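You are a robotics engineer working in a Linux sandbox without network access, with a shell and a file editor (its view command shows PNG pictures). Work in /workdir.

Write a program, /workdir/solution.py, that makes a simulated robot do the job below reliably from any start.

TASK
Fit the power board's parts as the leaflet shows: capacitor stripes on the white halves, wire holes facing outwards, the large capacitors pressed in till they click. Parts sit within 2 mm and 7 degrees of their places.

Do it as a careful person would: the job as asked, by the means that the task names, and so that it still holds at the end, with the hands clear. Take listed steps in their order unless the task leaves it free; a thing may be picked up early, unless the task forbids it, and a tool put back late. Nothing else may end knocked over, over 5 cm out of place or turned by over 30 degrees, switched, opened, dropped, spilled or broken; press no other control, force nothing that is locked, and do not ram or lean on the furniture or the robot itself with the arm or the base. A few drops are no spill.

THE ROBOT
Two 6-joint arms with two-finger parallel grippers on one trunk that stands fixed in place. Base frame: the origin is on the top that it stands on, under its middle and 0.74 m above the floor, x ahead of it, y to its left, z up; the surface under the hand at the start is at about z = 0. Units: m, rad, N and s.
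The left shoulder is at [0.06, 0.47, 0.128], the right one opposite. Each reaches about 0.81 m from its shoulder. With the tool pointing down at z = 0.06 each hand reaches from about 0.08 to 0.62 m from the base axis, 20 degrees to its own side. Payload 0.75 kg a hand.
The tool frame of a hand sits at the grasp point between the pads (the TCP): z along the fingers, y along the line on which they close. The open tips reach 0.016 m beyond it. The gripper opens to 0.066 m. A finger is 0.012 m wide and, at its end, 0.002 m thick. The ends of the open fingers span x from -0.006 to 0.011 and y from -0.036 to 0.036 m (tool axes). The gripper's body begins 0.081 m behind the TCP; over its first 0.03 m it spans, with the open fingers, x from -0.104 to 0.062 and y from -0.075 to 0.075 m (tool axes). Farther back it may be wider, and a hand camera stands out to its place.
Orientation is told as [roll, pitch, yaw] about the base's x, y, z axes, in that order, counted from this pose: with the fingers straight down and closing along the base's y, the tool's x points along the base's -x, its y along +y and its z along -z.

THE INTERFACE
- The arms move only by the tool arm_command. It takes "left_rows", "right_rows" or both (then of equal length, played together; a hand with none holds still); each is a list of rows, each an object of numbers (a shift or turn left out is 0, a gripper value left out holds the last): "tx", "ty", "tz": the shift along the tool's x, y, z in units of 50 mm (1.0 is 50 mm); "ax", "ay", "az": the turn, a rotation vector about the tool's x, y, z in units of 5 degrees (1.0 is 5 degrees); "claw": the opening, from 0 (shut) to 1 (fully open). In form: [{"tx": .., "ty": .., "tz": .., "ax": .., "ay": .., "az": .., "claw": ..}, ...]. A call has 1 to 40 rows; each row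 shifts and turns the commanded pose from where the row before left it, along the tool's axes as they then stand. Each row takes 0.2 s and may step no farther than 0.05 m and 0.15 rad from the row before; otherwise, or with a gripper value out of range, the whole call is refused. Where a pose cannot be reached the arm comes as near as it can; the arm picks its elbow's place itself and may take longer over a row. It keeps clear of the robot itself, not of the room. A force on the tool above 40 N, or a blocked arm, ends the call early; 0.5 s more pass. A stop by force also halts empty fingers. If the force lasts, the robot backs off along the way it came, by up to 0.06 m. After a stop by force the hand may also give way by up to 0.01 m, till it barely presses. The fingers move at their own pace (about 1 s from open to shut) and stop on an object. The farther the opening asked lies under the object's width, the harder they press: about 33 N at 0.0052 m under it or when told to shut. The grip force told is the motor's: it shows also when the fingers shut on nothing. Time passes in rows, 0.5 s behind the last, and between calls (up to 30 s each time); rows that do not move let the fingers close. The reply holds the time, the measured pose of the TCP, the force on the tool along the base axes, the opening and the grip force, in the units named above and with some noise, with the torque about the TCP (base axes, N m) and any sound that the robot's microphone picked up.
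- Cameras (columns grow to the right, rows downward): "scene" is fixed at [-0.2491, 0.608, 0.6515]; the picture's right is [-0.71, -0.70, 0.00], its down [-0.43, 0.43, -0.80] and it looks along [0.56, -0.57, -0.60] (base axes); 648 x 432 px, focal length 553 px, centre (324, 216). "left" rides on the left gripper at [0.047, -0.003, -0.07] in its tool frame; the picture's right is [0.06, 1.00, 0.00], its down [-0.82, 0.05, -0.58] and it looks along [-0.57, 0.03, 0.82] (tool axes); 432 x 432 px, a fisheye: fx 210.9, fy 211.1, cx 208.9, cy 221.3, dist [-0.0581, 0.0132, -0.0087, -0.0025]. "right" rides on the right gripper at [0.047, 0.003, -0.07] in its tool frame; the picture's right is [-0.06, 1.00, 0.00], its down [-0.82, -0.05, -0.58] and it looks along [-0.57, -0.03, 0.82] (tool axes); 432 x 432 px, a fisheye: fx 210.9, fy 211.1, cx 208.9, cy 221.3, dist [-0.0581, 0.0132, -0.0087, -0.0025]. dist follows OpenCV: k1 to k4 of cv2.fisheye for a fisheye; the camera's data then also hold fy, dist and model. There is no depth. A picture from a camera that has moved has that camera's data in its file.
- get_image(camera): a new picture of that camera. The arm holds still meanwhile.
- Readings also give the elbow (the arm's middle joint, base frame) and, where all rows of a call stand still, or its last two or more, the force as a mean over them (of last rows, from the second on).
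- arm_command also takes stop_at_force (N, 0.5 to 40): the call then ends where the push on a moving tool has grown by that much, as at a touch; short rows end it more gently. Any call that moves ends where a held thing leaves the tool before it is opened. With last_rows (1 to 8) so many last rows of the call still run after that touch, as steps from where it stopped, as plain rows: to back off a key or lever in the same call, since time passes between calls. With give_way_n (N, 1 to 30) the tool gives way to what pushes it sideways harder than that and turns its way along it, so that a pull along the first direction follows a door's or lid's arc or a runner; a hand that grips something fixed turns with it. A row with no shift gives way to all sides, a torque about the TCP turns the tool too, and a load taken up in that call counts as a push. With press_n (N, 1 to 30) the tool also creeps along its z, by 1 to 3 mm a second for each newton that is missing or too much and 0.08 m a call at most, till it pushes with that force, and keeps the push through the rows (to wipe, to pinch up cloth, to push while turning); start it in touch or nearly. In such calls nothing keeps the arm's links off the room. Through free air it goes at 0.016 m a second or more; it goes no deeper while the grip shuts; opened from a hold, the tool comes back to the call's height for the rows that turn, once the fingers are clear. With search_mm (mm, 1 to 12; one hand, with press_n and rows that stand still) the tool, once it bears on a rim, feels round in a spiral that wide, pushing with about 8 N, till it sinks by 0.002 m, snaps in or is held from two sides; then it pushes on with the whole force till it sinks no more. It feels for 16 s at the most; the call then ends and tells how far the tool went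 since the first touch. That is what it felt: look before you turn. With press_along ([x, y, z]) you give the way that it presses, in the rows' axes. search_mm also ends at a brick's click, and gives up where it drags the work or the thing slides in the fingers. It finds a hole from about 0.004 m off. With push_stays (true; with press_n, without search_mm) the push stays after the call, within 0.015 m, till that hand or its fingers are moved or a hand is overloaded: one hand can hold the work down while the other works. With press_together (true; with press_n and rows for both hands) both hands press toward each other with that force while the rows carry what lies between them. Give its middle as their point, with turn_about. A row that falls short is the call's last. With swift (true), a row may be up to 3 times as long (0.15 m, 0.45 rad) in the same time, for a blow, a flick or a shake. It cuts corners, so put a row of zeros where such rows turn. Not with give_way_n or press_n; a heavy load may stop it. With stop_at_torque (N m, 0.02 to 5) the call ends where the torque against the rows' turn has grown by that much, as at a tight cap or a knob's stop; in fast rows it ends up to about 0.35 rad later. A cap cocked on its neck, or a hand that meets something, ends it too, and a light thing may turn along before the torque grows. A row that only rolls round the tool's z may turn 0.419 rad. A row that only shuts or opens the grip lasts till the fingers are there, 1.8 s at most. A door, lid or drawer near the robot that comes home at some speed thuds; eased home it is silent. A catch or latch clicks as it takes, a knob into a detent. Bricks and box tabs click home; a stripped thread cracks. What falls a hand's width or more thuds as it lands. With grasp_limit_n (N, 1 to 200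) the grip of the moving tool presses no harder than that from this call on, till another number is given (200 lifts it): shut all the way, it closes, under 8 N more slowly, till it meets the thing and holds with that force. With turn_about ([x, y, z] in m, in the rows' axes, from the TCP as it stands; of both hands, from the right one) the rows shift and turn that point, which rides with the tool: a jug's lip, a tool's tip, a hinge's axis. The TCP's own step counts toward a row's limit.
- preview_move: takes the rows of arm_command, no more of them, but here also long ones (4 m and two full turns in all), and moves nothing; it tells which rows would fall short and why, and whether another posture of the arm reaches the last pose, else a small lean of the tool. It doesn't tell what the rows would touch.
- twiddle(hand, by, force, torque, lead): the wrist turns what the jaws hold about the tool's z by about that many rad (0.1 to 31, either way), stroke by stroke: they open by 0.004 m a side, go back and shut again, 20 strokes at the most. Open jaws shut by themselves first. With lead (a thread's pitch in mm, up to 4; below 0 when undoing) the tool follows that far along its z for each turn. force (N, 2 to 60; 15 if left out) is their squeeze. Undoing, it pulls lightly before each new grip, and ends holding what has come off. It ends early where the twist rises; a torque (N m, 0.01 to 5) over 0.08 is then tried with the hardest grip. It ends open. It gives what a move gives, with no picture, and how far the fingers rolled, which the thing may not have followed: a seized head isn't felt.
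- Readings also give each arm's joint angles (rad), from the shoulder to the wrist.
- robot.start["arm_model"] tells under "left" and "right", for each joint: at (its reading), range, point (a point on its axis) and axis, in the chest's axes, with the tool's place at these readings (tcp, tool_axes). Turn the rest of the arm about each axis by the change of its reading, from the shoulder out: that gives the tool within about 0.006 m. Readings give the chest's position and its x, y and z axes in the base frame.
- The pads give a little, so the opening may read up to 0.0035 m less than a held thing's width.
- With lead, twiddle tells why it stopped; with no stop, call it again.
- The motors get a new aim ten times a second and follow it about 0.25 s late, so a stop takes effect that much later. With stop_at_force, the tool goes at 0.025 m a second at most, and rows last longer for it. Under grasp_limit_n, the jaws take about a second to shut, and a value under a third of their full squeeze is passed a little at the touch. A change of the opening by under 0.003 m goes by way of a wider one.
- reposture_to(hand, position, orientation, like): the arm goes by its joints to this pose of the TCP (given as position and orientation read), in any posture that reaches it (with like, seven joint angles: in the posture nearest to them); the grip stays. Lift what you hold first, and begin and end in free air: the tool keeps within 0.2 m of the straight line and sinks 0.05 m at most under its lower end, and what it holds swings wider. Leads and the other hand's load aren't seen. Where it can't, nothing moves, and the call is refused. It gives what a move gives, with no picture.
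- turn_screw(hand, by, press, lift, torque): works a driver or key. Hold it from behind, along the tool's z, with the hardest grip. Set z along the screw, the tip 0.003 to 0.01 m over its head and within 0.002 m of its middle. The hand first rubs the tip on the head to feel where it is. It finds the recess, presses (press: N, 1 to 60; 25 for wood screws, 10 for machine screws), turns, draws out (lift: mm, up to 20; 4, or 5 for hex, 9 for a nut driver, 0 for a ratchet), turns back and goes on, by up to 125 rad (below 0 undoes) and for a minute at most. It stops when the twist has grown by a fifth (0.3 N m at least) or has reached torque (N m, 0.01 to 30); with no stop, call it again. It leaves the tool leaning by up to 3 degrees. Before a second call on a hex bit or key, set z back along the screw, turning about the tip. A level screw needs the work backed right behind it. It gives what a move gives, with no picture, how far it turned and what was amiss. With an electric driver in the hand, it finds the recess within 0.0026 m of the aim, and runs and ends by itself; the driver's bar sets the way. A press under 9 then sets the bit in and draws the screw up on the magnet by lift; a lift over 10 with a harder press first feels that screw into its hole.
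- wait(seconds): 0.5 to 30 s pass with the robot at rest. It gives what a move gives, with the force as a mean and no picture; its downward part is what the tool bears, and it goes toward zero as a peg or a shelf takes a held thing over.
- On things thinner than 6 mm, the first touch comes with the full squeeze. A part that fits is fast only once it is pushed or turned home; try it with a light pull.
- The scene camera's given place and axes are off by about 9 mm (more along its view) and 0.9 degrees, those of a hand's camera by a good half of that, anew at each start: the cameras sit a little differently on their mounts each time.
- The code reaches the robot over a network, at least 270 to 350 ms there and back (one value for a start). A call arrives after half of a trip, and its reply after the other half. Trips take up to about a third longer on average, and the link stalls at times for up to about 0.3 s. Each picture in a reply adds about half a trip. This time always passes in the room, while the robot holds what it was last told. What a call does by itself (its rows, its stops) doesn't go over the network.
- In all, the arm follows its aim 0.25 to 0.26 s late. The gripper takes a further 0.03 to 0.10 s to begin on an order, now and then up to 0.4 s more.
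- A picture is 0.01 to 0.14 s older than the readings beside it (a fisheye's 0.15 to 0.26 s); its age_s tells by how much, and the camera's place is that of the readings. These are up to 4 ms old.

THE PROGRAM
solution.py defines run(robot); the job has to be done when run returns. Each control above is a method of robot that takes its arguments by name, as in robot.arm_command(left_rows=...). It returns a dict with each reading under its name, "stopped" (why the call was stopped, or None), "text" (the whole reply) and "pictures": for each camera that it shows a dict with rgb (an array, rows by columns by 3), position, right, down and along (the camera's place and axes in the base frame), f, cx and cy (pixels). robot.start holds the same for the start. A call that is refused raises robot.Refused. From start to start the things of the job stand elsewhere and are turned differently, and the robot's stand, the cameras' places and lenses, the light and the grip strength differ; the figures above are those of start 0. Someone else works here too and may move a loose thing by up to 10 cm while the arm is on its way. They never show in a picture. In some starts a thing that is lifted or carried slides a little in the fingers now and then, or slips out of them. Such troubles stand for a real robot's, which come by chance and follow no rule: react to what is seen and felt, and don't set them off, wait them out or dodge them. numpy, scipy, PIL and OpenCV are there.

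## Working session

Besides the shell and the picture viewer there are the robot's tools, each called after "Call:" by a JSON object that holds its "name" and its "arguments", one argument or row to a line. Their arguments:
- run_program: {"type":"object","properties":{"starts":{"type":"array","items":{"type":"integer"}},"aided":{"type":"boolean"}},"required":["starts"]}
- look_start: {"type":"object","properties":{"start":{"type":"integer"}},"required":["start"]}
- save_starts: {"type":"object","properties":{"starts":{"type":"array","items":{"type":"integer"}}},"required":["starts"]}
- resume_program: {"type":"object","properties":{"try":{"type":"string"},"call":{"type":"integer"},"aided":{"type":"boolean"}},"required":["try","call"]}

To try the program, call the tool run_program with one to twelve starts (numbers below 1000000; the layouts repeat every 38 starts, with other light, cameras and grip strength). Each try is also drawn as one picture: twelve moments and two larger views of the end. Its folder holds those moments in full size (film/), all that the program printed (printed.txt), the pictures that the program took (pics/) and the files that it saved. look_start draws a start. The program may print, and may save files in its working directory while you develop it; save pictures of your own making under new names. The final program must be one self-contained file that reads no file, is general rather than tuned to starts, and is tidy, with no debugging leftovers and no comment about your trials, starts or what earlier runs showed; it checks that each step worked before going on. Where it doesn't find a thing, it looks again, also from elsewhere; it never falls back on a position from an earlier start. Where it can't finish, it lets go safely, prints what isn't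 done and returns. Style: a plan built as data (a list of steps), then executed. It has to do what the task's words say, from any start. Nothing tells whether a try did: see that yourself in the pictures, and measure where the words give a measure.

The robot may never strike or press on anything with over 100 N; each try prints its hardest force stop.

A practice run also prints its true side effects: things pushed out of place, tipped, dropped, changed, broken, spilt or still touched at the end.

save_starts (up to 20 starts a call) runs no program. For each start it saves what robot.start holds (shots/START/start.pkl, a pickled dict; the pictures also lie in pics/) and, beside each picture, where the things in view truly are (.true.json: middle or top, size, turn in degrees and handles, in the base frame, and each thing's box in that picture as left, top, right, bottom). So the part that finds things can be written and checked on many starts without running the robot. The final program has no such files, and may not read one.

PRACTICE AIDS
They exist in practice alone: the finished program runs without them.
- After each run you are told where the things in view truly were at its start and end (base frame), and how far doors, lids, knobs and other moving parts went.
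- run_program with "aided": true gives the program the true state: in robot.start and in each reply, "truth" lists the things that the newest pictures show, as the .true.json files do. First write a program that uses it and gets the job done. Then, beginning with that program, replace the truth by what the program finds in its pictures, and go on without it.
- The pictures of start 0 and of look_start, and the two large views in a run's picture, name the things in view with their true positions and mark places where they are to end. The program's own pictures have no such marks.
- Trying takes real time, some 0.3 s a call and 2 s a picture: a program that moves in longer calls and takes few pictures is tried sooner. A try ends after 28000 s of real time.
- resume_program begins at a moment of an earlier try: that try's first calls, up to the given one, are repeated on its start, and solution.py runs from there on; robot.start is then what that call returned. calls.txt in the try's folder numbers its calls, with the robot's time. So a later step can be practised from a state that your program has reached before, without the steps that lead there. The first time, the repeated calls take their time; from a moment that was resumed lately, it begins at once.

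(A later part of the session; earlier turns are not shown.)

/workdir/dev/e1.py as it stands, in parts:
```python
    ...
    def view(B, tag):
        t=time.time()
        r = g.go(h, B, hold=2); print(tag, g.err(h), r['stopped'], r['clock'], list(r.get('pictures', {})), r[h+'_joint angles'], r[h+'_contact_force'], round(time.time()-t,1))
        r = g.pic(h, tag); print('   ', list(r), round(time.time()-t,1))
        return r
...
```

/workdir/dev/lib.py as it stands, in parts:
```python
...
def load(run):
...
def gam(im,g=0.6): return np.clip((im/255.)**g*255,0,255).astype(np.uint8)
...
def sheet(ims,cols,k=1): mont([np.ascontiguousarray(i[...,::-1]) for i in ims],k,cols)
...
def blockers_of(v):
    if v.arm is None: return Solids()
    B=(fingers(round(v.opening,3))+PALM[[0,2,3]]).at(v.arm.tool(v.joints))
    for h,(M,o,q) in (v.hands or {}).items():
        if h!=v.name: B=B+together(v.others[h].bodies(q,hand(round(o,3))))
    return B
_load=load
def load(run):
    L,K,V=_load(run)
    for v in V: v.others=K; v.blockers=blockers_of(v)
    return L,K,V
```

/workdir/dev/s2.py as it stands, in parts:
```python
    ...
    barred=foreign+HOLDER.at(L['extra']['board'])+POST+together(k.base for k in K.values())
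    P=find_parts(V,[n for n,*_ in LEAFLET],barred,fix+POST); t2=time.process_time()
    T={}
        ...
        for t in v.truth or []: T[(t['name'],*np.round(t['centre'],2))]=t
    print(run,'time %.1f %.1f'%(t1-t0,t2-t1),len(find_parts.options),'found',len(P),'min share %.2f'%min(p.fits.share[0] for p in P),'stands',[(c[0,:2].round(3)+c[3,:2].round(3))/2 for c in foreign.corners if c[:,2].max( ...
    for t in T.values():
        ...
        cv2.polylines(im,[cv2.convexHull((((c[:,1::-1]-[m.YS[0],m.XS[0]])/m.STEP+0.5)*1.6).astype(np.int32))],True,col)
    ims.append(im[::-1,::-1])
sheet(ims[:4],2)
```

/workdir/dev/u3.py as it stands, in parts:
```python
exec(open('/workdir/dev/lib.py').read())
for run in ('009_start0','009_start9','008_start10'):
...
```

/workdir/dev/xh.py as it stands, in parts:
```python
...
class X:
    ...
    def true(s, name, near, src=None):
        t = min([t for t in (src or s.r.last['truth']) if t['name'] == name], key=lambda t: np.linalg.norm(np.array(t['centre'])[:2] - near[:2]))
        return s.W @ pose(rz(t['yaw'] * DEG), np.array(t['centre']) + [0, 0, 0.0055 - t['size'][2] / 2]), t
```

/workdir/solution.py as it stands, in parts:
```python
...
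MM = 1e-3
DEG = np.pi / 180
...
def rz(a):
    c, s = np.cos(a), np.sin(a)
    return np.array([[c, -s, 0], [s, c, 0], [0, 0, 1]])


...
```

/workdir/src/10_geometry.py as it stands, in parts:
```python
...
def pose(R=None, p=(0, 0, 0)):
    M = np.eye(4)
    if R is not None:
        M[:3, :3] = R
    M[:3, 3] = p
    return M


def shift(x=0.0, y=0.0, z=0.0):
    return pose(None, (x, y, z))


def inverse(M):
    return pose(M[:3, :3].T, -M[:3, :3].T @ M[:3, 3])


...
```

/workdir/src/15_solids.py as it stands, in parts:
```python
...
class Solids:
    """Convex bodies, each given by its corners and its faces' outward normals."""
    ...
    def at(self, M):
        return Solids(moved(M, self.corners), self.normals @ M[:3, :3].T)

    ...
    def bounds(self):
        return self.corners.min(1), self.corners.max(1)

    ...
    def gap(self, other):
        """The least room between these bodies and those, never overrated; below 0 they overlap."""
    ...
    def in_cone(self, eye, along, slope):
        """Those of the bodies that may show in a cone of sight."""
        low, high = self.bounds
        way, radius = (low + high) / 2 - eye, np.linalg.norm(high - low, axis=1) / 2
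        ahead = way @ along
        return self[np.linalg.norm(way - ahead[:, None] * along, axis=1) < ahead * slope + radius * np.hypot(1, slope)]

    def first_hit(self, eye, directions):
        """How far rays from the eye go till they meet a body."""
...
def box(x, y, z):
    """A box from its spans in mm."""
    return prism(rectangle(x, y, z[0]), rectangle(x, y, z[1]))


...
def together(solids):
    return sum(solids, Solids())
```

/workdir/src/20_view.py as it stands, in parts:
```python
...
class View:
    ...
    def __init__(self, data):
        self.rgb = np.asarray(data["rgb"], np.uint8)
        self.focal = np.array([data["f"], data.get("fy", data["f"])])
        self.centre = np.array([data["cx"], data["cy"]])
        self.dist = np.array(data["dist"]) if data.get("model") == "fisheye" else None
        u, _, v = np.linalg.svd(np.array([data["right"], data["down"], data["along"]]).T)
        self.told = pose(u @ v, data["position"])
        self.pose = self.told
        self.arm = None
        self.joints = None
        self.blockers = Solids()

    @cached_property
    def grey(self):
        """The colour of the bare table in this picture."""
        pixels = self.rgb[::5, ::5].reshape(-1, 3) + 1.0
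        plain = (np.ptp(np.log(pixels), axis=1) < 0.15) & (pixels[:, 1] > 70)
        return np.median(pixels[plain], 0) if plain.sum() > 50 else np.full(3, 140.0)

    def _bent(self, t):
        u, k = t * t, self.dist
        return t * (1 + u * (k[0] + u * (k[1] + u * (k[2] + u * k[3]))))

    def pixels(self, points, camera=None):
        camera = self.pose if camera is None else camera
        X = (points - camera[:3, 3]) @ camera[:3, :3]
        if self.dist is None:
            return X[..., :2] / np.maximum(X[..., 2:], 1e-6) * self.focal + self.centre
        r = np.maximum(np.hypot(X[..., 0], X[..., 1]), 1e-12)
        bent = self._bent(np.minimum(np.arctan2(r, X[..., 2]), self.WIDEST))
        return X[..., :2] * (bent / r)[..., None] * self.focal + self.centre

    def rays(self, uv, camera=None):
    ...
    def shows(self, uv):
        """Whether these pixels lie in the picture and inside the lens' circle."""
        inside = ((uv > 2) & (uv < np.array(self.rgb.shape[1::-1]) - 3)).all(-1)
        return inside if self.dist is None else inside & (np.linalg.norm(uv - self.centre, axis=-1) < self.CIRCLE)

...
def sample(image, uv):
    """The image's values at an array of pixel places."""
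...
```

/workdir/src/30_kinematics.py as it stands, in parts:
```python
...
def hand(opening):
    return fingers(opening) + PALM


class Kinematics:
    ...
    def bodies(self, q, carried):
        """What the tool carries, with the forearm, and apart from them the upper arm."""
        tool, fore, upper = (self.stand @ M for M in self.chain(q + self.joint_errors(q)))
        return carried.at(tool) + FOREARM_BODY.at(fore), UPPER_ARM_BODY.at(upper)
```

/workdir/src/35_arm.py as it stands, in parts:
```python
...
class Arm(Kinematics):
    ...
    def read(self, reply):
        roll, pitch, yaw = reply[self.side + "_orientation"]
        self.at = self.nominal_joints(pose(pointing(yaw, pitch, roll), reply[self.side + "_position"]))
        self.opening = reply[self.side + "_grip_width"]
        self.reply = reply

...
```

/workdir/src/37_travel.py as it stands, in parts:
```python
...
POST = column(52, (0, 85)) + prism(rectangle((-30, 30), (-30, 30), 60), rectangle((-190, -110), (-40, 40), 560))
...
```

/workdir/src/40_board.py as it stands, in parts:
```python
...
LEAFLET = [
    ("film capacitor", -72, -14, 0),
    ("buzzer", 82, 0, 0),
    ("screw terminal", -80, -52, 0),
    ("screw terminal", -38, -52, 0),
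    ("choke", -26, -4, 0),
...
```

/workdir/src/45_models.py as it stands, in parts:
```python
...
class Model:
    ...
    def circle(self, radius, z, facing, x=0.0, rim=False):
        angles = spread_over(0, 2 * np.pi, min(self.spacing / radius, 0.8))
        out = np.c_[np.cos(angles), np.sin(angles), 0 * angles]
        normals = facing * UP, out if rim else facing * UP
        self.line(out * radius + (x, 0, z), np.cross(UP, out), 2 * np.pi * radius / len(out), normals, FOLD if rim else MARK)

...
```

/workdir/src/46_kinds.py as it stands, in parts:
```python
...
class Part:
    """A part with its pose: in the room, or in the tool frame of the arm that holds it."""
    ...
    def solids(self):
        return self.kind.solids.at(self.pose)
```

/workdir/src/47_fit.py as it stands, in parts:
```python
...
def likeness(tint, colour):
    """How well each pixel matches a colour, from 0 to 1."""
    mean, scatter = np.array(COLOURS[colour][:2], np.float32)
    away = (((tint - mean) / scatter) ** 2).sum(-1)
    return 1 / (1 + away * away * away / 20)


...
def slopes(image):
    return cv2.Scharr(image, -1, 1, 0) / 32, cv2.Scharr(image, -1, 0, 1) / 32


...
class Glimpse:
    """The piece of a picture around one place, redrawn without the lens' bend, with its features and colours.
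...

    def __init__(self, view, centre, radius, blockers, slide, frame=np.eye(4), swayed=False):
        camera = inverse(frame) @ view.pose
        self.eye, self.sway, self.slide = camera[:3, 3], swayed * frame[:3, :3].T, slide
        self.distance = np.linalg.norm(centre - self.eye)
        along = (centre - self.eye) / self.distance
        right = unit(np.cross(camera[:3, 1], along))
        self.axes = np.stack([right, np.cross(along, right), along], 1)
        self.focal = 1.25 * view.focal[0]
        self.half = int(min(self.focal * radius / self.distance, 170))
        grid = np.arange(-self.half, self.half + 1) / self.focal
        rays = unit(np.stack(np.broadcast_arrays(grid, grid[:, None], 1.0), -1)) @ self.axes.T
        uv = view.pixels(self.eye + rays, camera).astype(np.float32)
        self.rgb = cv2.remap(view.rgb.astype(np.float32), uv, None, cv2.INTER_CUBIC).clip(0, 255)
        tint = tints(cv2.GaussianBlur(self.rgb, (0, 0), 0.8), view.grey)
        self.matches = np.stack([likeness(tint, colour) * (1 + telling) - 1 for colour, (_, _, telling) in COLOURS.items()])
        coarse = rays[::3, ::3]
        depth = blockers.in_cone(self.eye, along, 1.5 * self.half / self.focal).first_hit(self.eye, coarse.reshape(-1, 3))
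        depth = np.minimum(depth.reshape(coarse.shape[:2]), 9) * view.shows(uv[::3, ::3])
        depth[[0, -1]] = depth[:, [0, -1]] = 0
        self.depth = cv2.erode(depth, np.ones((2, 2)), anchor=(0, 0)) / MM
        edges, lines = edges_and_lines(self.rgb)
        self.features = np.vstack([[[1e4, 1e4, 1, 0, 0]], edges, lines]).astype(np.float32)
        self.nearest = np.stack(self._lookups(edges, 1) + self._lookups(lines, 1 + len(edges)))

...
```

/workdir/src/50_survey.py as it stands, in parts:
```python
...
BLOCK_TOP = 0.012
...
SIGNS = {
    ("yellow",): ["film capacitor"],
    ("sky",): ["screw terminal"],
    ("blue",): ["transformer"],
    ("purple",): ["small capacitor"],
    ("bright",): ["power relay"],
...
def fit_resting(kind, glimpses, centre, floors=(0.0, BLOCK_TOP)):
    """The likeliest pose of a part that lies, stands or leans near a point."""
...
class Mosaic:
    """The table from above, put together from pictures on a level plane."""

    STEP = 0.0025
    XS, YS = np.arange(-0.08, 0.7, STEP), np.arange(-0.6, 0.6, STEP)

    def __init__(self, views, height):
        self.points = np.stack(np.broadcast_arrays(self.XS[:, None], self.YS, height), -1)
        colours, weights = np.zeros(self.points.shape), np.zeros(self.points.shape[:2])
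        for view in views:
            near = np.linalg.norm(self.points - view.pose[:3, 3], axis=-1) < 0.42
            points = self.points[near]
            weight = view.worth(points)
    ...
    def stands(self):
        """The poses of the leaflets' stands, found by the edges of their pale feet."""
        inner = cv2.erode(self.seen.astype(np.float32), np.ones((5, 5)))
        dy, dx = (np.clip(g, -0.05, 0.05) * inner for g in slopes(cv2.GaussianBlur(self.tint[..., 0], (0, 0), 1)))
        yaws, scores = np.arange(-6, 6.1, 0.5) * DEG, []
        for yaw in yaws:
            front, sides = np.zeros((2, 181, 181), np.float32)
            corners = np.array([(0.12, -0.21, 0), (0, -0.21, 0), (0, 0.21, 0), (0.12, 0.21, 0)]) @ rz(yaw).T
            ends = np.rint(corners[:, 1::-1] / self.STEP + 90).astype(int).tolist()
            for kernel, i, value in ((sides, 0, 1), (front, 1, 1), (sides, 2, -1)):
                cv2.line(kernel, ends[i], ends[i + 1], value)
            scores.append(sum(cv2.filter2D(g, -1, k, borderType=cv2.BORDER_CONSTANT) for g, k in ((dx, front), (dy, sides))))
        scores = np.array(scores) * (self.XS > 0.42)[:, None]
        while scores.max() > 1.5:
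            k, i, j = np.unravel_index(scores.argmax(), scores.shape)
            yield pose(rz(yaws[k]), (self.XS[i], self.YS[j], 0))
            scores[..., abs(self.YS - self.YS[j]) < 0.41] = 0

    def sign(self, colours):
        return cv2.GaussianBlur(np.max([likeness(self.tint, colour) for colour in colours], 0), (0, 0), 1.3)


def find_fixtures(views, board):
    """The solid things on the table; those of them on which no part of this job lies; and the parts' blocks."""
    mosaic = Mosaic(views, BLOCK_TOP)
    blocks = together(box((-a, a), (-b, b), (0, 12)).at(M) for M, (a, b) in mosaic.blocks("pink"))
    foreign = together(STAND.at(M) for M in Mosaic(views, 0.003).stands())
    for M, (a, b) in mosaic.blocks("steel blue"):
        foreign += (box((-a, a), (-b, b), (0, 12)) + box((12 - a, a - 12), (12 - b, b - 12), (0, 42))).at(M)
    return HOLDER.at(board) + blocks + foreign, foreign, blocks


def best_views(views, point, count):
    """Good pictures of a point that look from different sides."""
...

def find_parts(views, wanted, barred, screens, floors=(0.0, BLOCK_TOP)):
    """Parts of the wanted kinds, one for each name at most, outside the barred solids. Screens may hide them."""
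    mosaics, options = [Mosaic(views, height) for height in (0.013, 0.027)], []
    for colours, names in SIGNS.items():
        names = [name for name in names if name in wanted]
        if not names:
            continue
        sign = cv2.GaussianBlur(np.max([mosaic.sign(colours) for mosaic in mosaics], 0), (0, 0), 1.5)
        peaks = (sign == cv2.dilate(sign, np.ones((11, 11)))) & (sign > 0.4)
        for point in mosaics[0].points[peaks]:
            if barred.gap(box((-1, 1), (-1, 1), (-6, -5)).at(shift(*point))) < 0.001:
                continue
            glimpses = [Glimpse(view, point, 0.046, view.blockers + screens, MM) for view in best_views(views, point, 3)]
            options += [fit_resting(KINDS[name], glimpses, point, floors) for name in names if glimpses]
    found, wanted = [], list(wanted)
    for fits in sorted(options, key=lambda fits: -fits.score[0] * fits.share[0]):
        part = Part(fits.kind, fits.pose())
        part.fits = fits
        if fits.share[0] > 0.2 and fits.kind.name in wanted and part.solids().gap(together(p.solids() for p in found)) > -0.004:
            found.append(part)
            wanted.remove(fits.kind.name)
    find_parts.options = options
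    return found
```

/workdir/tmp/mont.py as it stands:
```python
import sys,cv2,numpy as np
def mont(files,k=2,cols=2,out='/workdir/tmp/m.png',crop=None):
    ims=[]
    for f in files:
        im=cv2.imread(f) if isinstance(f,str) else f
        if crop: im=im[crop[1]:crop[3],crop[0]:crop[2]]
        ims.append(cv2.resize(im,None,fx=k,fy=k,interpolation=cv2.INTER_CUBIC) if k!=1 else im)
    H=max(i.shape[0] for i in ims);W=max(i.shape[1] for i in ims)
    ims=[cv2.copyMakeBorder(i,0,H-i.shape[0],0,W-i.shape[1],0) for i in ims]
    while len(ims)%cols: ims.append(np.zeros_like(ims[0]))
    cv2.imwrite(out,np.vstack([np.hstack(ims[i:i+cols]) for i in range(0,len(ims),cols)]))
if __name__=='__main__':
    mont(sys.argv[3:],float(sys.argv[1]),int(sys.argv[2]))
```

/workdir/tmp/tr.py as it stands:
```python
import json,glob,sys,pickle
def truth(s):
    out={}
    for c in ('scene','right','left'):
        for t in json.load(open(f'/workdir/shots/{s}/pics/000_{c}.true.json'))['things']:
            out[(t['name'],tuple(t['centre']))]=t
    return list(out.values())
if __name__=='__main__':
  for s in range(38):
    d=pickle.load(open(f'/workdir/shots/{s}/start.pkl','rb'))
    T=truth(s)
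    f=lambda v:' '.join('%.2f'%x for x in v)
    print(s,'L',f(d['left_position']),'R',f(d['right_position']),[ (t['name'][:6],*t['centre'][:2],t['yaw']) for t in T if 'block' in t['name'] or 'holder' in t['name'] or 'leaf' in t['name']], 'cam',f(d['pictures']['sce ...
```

View /workdir/tmp/m.png

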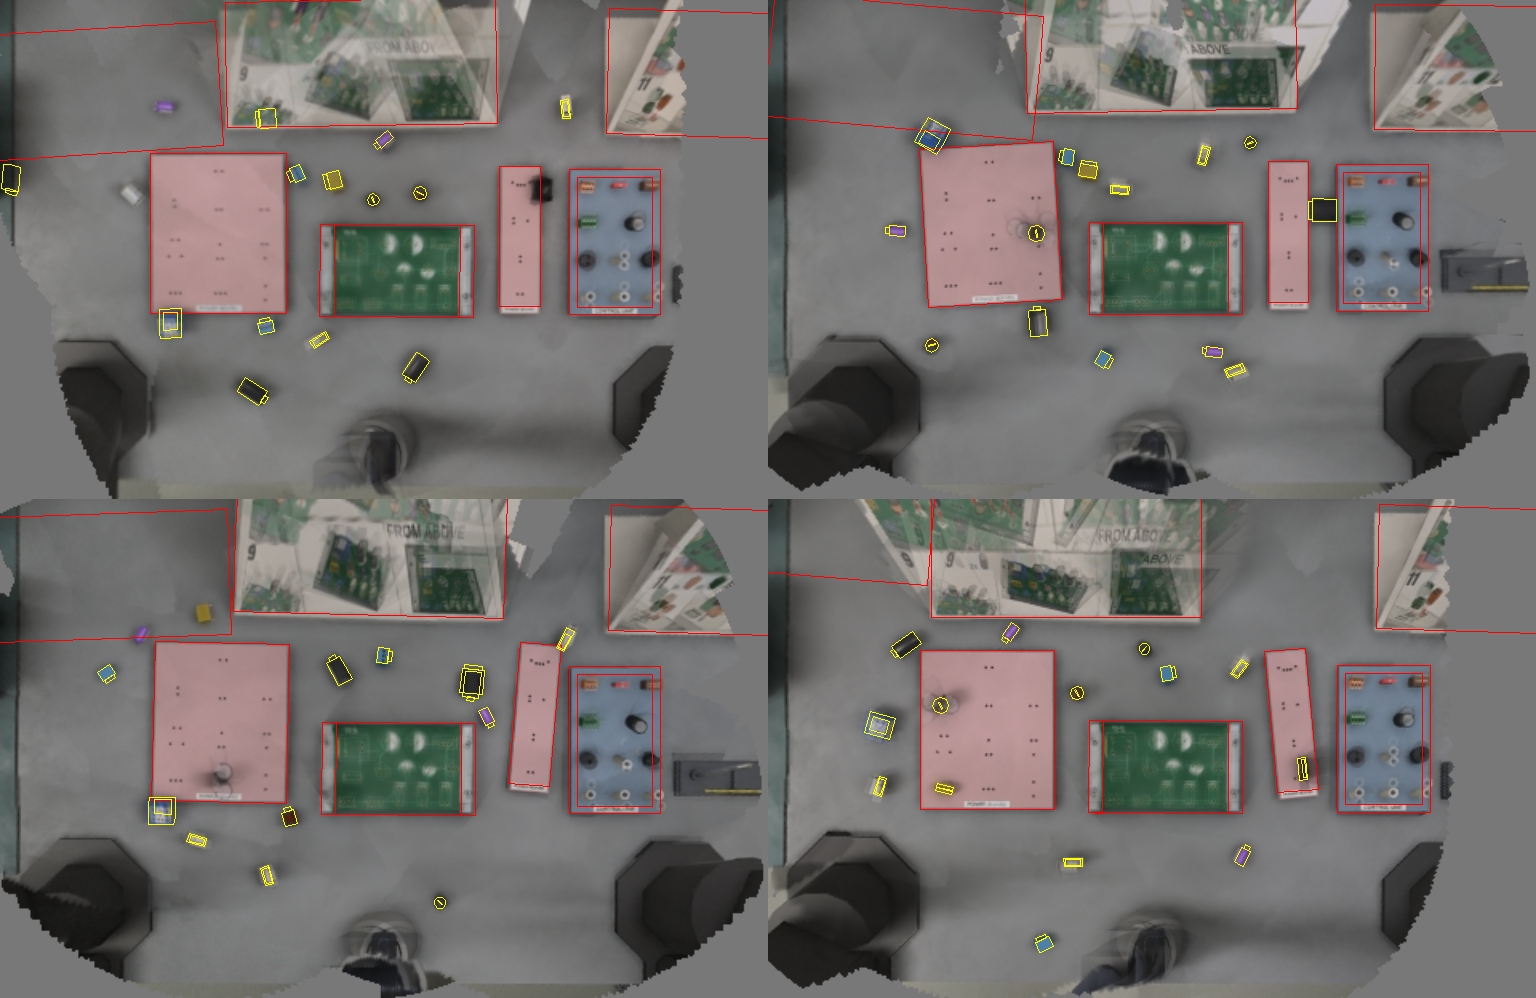

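```bash
cd /workdir/dev; cat > s3.py <<'E'
from lib import *
ims=[]
for run in (25,22):
    L,K,V0=load(f'016_start{run}'); V=[v for v in V0 if v.tag in('cal','survey')]
    fix,foreign,blocks=find_fixtures(V,L['extra']['board'])
    st=[c for c in foreign.corners if c[:,2].max()>0.2][:2]
    def draw(v):
        im=gam(v.rgb,0.8).copy()
        for c in st+list(HOLDER.at(L['extra']['board']).corners):
            for i,j in [(0,1),(1,2),(2,3),(3,0),(4,5),(5,6),(6,7),(7,4),(0,4),(1,5),(2,6),(3,7)]:
                uv=v.pixels(c[i]+np.linspace(0,1,30)[:,None]*(c[j]-c[i])); uv=uv[v.shows(uv)]
                for p in uv: cv2.circle(im,tuple(int(x) for x in p),1,(255,0,0),-1)
        return im
    sc=[v for v in V0 if v.tag=='scene'][0]; ims.append(cv2.resize(draw(sc)[:,108:540],(432,432)))
    sv=[v for v in V if v.tag=='survey']
    n=[sum(v.shows(v.pixels(st[0][:8])).astype(int)) for v in sv]; 
    for i in np.argsort(n)[::-1][:3]: ims.append(draw(sv[i]))
sheet(ims,4)
E
python s3.py
```

```text
(no output)
```

View /workdir/tmp/m.png

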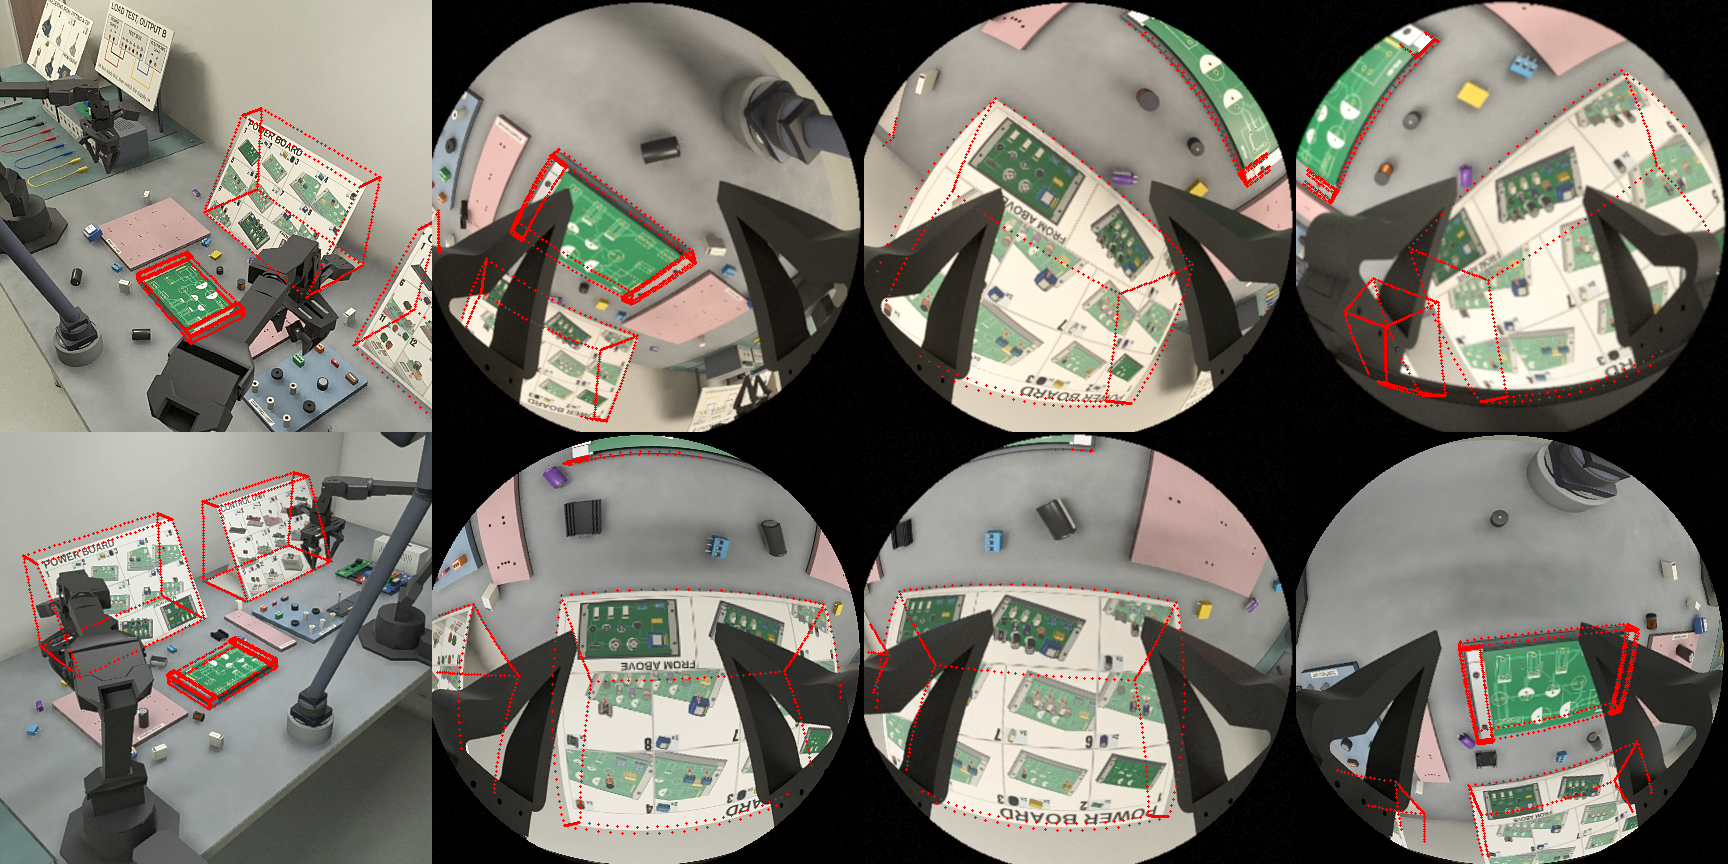

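```bash
cd /workdir/dev; python - <<'E'
p='/workdir/src/20_view.py'; s=open(p).read()
s=s.replace('''    @cached_property
    def clear(self):
        """A picture that is 1 where the robot does not block the sight."""
        uv = np.stack(np.meshgrid(*(np.arange(0, n, 4) + 1.5 for n in self.rgb.shape[1::-1])), -1)
        free = np.isinf(self.blockers.first_hit(self.pose[:3, 3], self.rays(uv).reshape(-1, 3))).reshape(uv.shape[:2])
        return cv2.resize(cv2.erode((free & self.shows(uv)).astype(np.float32), np.ones((5, 5))), self.rgb.shape[1::-1])

    def worth(self, points):
        """How good this picture is for points on the table: best from near by and from above."""
        way = points - self.pose[:3, 3]
        squared = (way * way).sum(-1)
        return sample(self.clear, self.pixels(points)) * way[..., 2] ** 4 / squared ** 3 * (squared < 0.42 ** 2)
''','''    def block(self, solids):
        """Adds things that block the sight."""
        self.blockers, self.clear = self.blockers + solids, None

    def worth(self, points):
        """How good this picture is for points on the table: best from near by and from above, and unblocked."""
        if self.clear is None:
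            uv = np.stack(np.meshgrid(*(np.arange(0, n, 4) + 1.5 for n in self.rgb.shape[1::-1])), -1)
            tall = self.blockers[self.blockers.bounds[1][:, 2] > 0.035]
            free = np.isinf(tall.first_hit(self.pose[:3, 3], self.rays(uv).reshape(-1, 3))).reshape(uv.shape[:2])
            self.clear = cv2.erode((free & self.shows(uv)).astype(np.float32), np.ones((5, 5)))
        way = points - self.pose[:3, 3]
        squared = (way * way).sum(-1)
        return sample(self.clear, (self.pixels(points) - 1.5) / 4) * way[..., 2] ** 4 / squared ** 3 * (squared < 0.42 ** 2)
''').replace("        self.blockers = Solids()\n","        self.blockers, self.clear = Solids(), None\n")
open(p,'w').write(s)
p='/workdir/dev/lib.py'; s=open(p).read()
s=s.replace("""        if h!=v.name: B=B+together(v.others[h].bodies(q,hand(round(o,3))))
    return B""","""        if h!=v.name: B=B+together(v.others[h].bodies(q,hand(round(o,3))))
    return B+POST+together(k.base for k in v.others.values())+v.arm.bodies(v.joints,Solids())[1]""")
open(p,'w').write(s)
E
cat > s4.py <<'E'
from lib import *
import lib
src=open('/workdir/src/50_survey.py').read().replace("            yield pose(rz(yaws[k])","            print('  ',round(scores.max(),2),self.XS[i].round(3),self.YS[j].round(3),round(yaws[k]/DEG,1))\n            yield pose(rz(yaws[k])").replace("> 1.5:","> 1.0:")
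exec(src)
for run in (25,7,11,21,22,23,4,36):
    L,K,V0=load(f'016_start{run}'); V=[v for v in V0 if v.tag in('cal','survey')]; print(run)
    list(Mosaic(V,0.003).stands())
E
python s4.py; python - <<'E'
import json,glob,numpy as np
seen={}
for s in range(38):
    T={}
    for f in glob.glob(f'/workdir/shots/{s}/pics/*.true.json'):
        d=json.load(open(f)); d=d if isinstance(d,list) else d.get('things',d)
        for t in d:
            c=t.get('centre') or t.get('middle') or t.get('top')
            seen.setdefault(t['name'],[]).append((c,t.get('size')))
for n,l in seen.items():
    c=np.array([x[0] for x in l if x[0]]); 
    if len(c): print(n,len(l),c.min(0),c.max(0),l[0][1])
E
```

```text
25
   13.29 0.503 0.032 1.0
   4.77 0.485 -0.56 -1.5
   2.27 0.458 0.46 3.5
7
   13.09 0.51 0.022 0.5
   4.67 0.495 -0.563 0.0
   3.53 0.493 0.457 -2.0
11
   11.23 0.525 -0.018 1.0
   5.98 0.495 -0.56 -0.5
   3.06 0.498 0.395 -5.0
21
   10.9 0.518 -0.028 1.5
   2.72 0.423 -0.445 2.0
   2.37 0.588 0.422 6.0
22
   13.34 0.518 0.022 -1.5
   5.95 0.488 -0.563 -1.5
   2.26 0.48 0.447 2.0
23
   13.02 0.505 -0.003 -0.5
   4.8 0.493 -0.555 0.5
   2.37 0.578 0.455 5.5
4
   12.07 0.513 0.132 0.0
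   4.65 0.49 -0.563 -1.5
   2.35 0.58 0.56 -4.5
36
   10.51 0.453 -0.065 -1.5
   7.03 0.673 0.382 0.5
   3.14 0.44 -0.6 -3.0
buzzer 111 [ 0.073 -0.324  0.01 ] [0.473 0.11  0.017] [0.018, 0.018, 0.02]
film capacitor 114 [ 0.061 -0.134  0.006] [0.52  0.465 0.019] [0.026, 0.011, 0.025]
screw terminal 222 [ 0.    -0.104  0.006] [0.503 0.514 0.019] [0.023, 0.012, 0.023]
choke 114 [ 0.03  -0.112  0.01 ] [0.514 0.506 0.021] [0.02, 0.02, 0.028]
small capacitor 225 [-0.007 -0.328  0.008] [0.594 0.439 0.023] [0.016, 0.016, 0.031]
power relay 342 [ 0.031 -0.298  0.007] [0.58  0.487 0.023] [0.013, 0.029, 0.031]
transformer 114 [-0.025 -0.021  0.017] [0.509 0.443 0.023] [0.041, 0.035, 0.034]
heat sink 114 [ 0.059 -0.33   0.007] [0.504 0.119 0.028] [0.035, 0.013, 0.044]
large capacitor 225 [ 0.05  -0.078  0.012] [0.618 0.541 0.03 ] [0.025, 0.025, 0.046]
power board holder 72 [ 0.225 -0.07   0.014] [0.275 0.08  0.014] [0.24, 0.144, 0.028]
wide parts block 36 [0.282 0.207 0.006] [0.333 0.282 0.006] [0.205, 0.245, 0.012]
clock module 42 [ 0.359 -0.461  0.017] [ 0.409 -0.361  0.017] [0.024, 0.014, 0.018]
leaflet 24 [ 0.539 -0.51   0.133] [0.603 0.014 0.133] [0.42, 0.193, 0.265]
control knob 27 [ 0.351 -0.387  0.022] [ 0.351 -0.387  0.022] [0.022, 0.022, 0.016]
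narrow parts block 33 [ 0.228 -0.216  0.006] [ 0.325 -0.118  0.006] [0.06, 0.23, 0.012]
blade fuse 9 [ 0.359 -0.413  0.017] [ 0.409 -0.363  0.017] [0.019, 0.005, 0.019]
```

```bash
cd /workdir/dev; python - <<'E'
p='/workdir/src/50_survey.py'; s=open(p).read()
s=s.replace("""        inner = cv2.erode(self.seen.astype(np.float32), np.ones((5, 5)))
        dy, dx = (np.clip(g, -0.05, 0.05) * inner for g in slopes(cv2.GaussianBlur(self.tint[..., 0], (0, 0), 1)))
""","""        light = cv2.GaussianBlur(self.tint[..., 0], (0, 0), 1)
        pale = cv2.dilate(light * (abs(self.tint[..., 1]) < 0.12), np.ones((7, 7))) > 0.12
        dy, dx = (np.clip(g, -0.05, 0.05) * cv2.erode(self.seen.astype(np.float32), np.ones((5, 5))) * pale for g in slopes(light))
""").replace('(self.XS > 0.42)[:, None]','((self.XS > 0.42) & (self.XS < 0.62))[:, None]')
open(p,'w').write(s)
E
python s4.py
cat > s5.py <<'E'
from lib import *
ims=[]
for run in (21,36,7,23):
    L,K,V0=load(f'016_start{run}'); V=[v for v in V0 if v.tag in('cal','survey')]
    m=Mosaic(V,0.003); im=(np.exp(m.tint[...,:1]+m.tint[...,[1,0,2]]*[1,0,1])*120).clip(0,255).astype(np.uint8); ims.append(cv2.resize(im,None,fx=1.3,fy=1.3)[::-1,::-1])
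sheet(ims,2)
E
python s5.py
```

```text
25
   12.94 0.503 0.032 1.0
   4.53 0.488 -0.563 -0.5
   2.0 0.523 0.445 -6.0
7
   8.7 0.51 0.022 0.5
   3.97 0.495 -0.565 0.0
   2.05 0.49 0.455 -1.5
11
   11.46 0.525 -0.018 0.0
   5.2 0.495 -0.56 -0.5
   1.25 0.505 0.395 -6.0
21
   10.14 0.52 -0.028 1.5
   2.32 0.475 -0.6 -6.0
   1.06 0.528 0.385 -6.0
22
   12.09 0.518 0.022 -1.5
   4.47 0.488 -0.563 -1.5
   1.21 0.535 0.435 -6.0
23
   11.26 0.505 -0.003 -0.5
   3.45 0.493 -0.558 0.5
   1.31 0.578 0.447 5.0
4
   11.07 0.513 0.135 0.0
   4.45 0.49 -0.563 -1.5
   1.25 0.563 0.56 1.0
36
   5.81 0.453 -0.065 -0.5
   3.61 0.44 -0.6 -3.0
```

View /workdir/tmp/m.png

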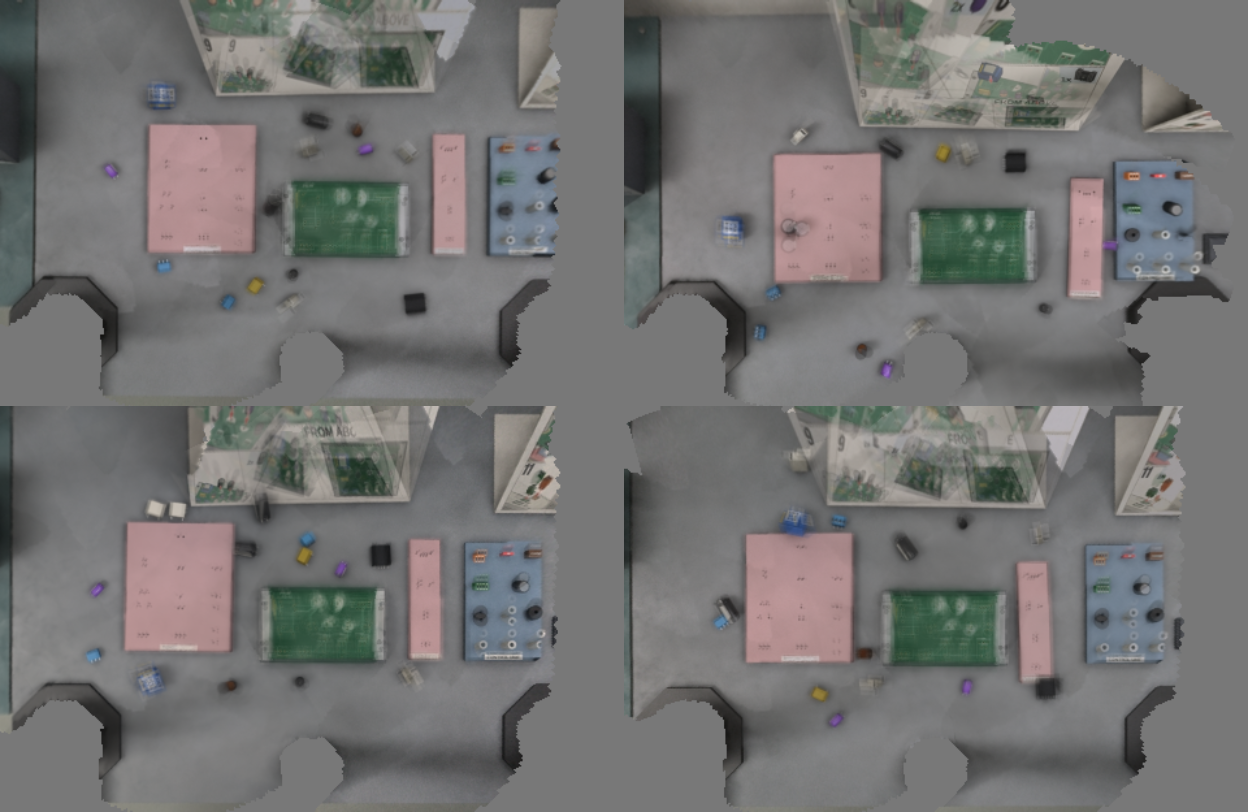

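```bash
cd /workdir/dev; python - <<'E'
p='/workdir/src/50_survey.py'; s=open(p).read()
s=s.replace("while scores.max() > 1.5:","while scores.max() > 2:").replace("< 0.41] = 0","< 0.48] = 0").replace("np.arange(-0.6, 0.6, STEP)","np.arange(-0.68, 0.58, STEP)")
a=s.index("    def sign(self, colours):"); b=s.index("def find_fixtures")
s=s[:a]+'''    def sign(self, colours):
        """How much each place looks like one of these colours. All that isn't pink amid pink counts as black."""
        signs = [likeness(self.tint, colour) for colour in colours]
        if "black" in colours:
            pink = cv2.GaussianBlur(likeness(self.tint, "pink"), (0, 0), 0.7)
            signs.append(cv2.morphologyEx(pink, cv2.MORPH_BLACKHAT, np.ones((15, 15))))
        return cv2.morphologyEx(np.max(signs, 0), cv2.MORPH_TOPHAT, np.ones((27, 27)))


'''+s[b:]
a=s.index("def find_parts")
s=s[:a]+'''def find_parts(views, wanted, barred, floors=(0.0, BLOCK_TOP)):
    """Parts of the wanted kinds, one for each name at most, outside the barred solids."""
    mosaics, options = [Mosaic(views, height) for height in (0.013, 0.027)], []
    for colours, names in SIGNS.items():
        names = [name for name in names if name in wanted]
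        if not names:
            continue
        sign = cv2.GaussianBlur(np.max([mosaic.sign(colours) for mosaic in mosaics], 0), (0, 0), 2)
        peaks = (sign == cv2.dilate(sign, np.ones((11, 11)))) & (sign > 0.4)
        for point in mosaics[0].points[peaks]:
            if barred.gap(box((0, 1), (0, 1), (-6, -5)).at(shift(*point))) < -0.002:
                continue
            glimpses = [Glimpse(view, point, 0.046, MM) for view in best_views(views, point, 3)]
            options += [fit_resting(KINDS[name], glimpses, point, floors) for name in names if glimpses]
            DEBUG.append((colours, point, sign[np.all(mosaics[0].points == point, -1)][0]))
    found, wanted = [], list(wanted)
    for fits in sorted(options, key=lambda fits: -fits.score[0] * fits.share[0]):
        part = Part(fits.kind, fits.pose())
        part.fits = fits
        if fits.share[0] > 0.2 and fits.kind.name in wanted and part.solids().gap(together(p.solids() for p in found)) > -0.004:
            found.append(part)
            wanted.remove(fits.kind.name)
    find_parts.options = options
    return found
DEBUG=[]
'''
open(p,'w').write(s)
p='/workdir/src/47_fit.py'; s=open(p).read()
s=s.replace("def __init__(self, view, centre, radius, blockers, slide, frame=np.eye(4), swayed=False):","def __init__(self, view, centre, radius, slide, frame=np.eye(4), swayed=False, blockers=Solids()):")
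s=s.replace("""        depth = blockers.in_cone(""","""        blockers = (view.blockers + blockers).at(inverse(frame))
        depth = blockers.in_cone(""")
open(p,'w').write(s)
p='/workdir/dev/s2.py'; s=open(p).read()
s=s.replace("    P=find_parts(V,[n for n,*_ in LEAFLET],barred,fix+POST)","    DEBUG.clear(); [v.block(fix) for v in V]\n    P=find_parts(V,[n for n,*_ in LEAFLET],barred)")
s=s.replace("    ims.append(im[::-1,::-1])","    for cs,p,sg in DEBUG: cv2.circle(im,tuple(int(x) for x in ((p[1::-1]-[m.YS[0],m.XS[0]])/m.STEP+0.5)*1.6),2,(0,255,255),-1)\n    ims.append(im[::-1,::-1])")
s=s.replace("sheet(ims[:4],2)","sheet(ims[:4],2); _o.rename('/workdir/tmp/m.png','/workdir/tmp/m%s.png'%sys.argv[1])").replace("from lib import *","from lib import *\nimport os as _o")
s=s.replace(",'stands',[(c[0,:2].round(3)+c[3,:2].round(3))/2 for c in foreign.corners if c[:,2].max()>0.2],[np.array(t['centre'][:2])-[0.0965,0] for t in T.values() if t['name']=='leaflet'])",")")
open(p,'w').write(s)
E
(python s2.py 25 11 22 4 > /tmp/a.txt 2>&1 &  python s2.py 7 21 23 36 > /tmp/b.txt 2>&1; wait); cat /tmp/a.txt /tmp/b.txt
```

```text
25 time 3.1 38.0 82 found 14 min share 0.20
   missed heat sink [0.403, -0.25, 0.016] 44 [0.839]
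   best rejected [(0.32, 'large capacitor', [0.5, 0.59, 0.02]), (0.32, 'large capacitor', [0.4, -0.25, 0.01])]
11 time 2.6 51.6 123 found 14 min share 0.38
   best rejected [(0.62, 'large capacitor', [0.33, -0.54, 0.02]), (0.56, 'heat sink', [0.32, -0.54, 0.03])]
22 time 2.6 40.3 116 found 14 min share 0.37
   missed large capacitor [0.258, 0.257, 0.03] 0 [0.256 0.422]
   best rejected [(0.39, 'heat sink', [0.42, 0.57, 0.02]), (0.38, 'large capacitor', [0.26, 0.26, 0.03])]
4 time 2.5 40.9 98 found 14 min share 0.35
   best rejected [(0.63, 'heat sink', [0.08, -0.36, 0.02]), (0.38, 'large capacitor', [0.07, -0.37, 0.02])]
7 time 2.9 41.9 91 found 14 min share 0.47
   best rejected [(0.28, 'heat sink', [0.48, 0.57, 0.02]), (0.26, 'large capacitor', [0.48, 0.57, 0.02])]
21 time 2.5 31.7 55 found 13 min share 0.26
   missed power relay [0.397, -0.184, 0.016] 0 [0.354 0.186]
   best rejected [(0.36, 'large capacitor', [0.11, 0.55, 0.02]), (0.26, 'large capacitor', [0.14, -0.43, 0.02])]
23 time 2.6 36.6 90 found 14 min share 0.38
   best rejected [(0.41, 'large capacitor', [0.04, -0.37, 0.01]), (0.33, 'heat sink', [0.4, 0.58, 0.02])]
36 time 2.4 29.3 65 found 14 min share 0.36
   best rejected [(0.36, 'large capacitor', [0.14, -0.41, 0.02]), (0.29, 'buzzer', [0.14, -0.41, 0.01])]
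```

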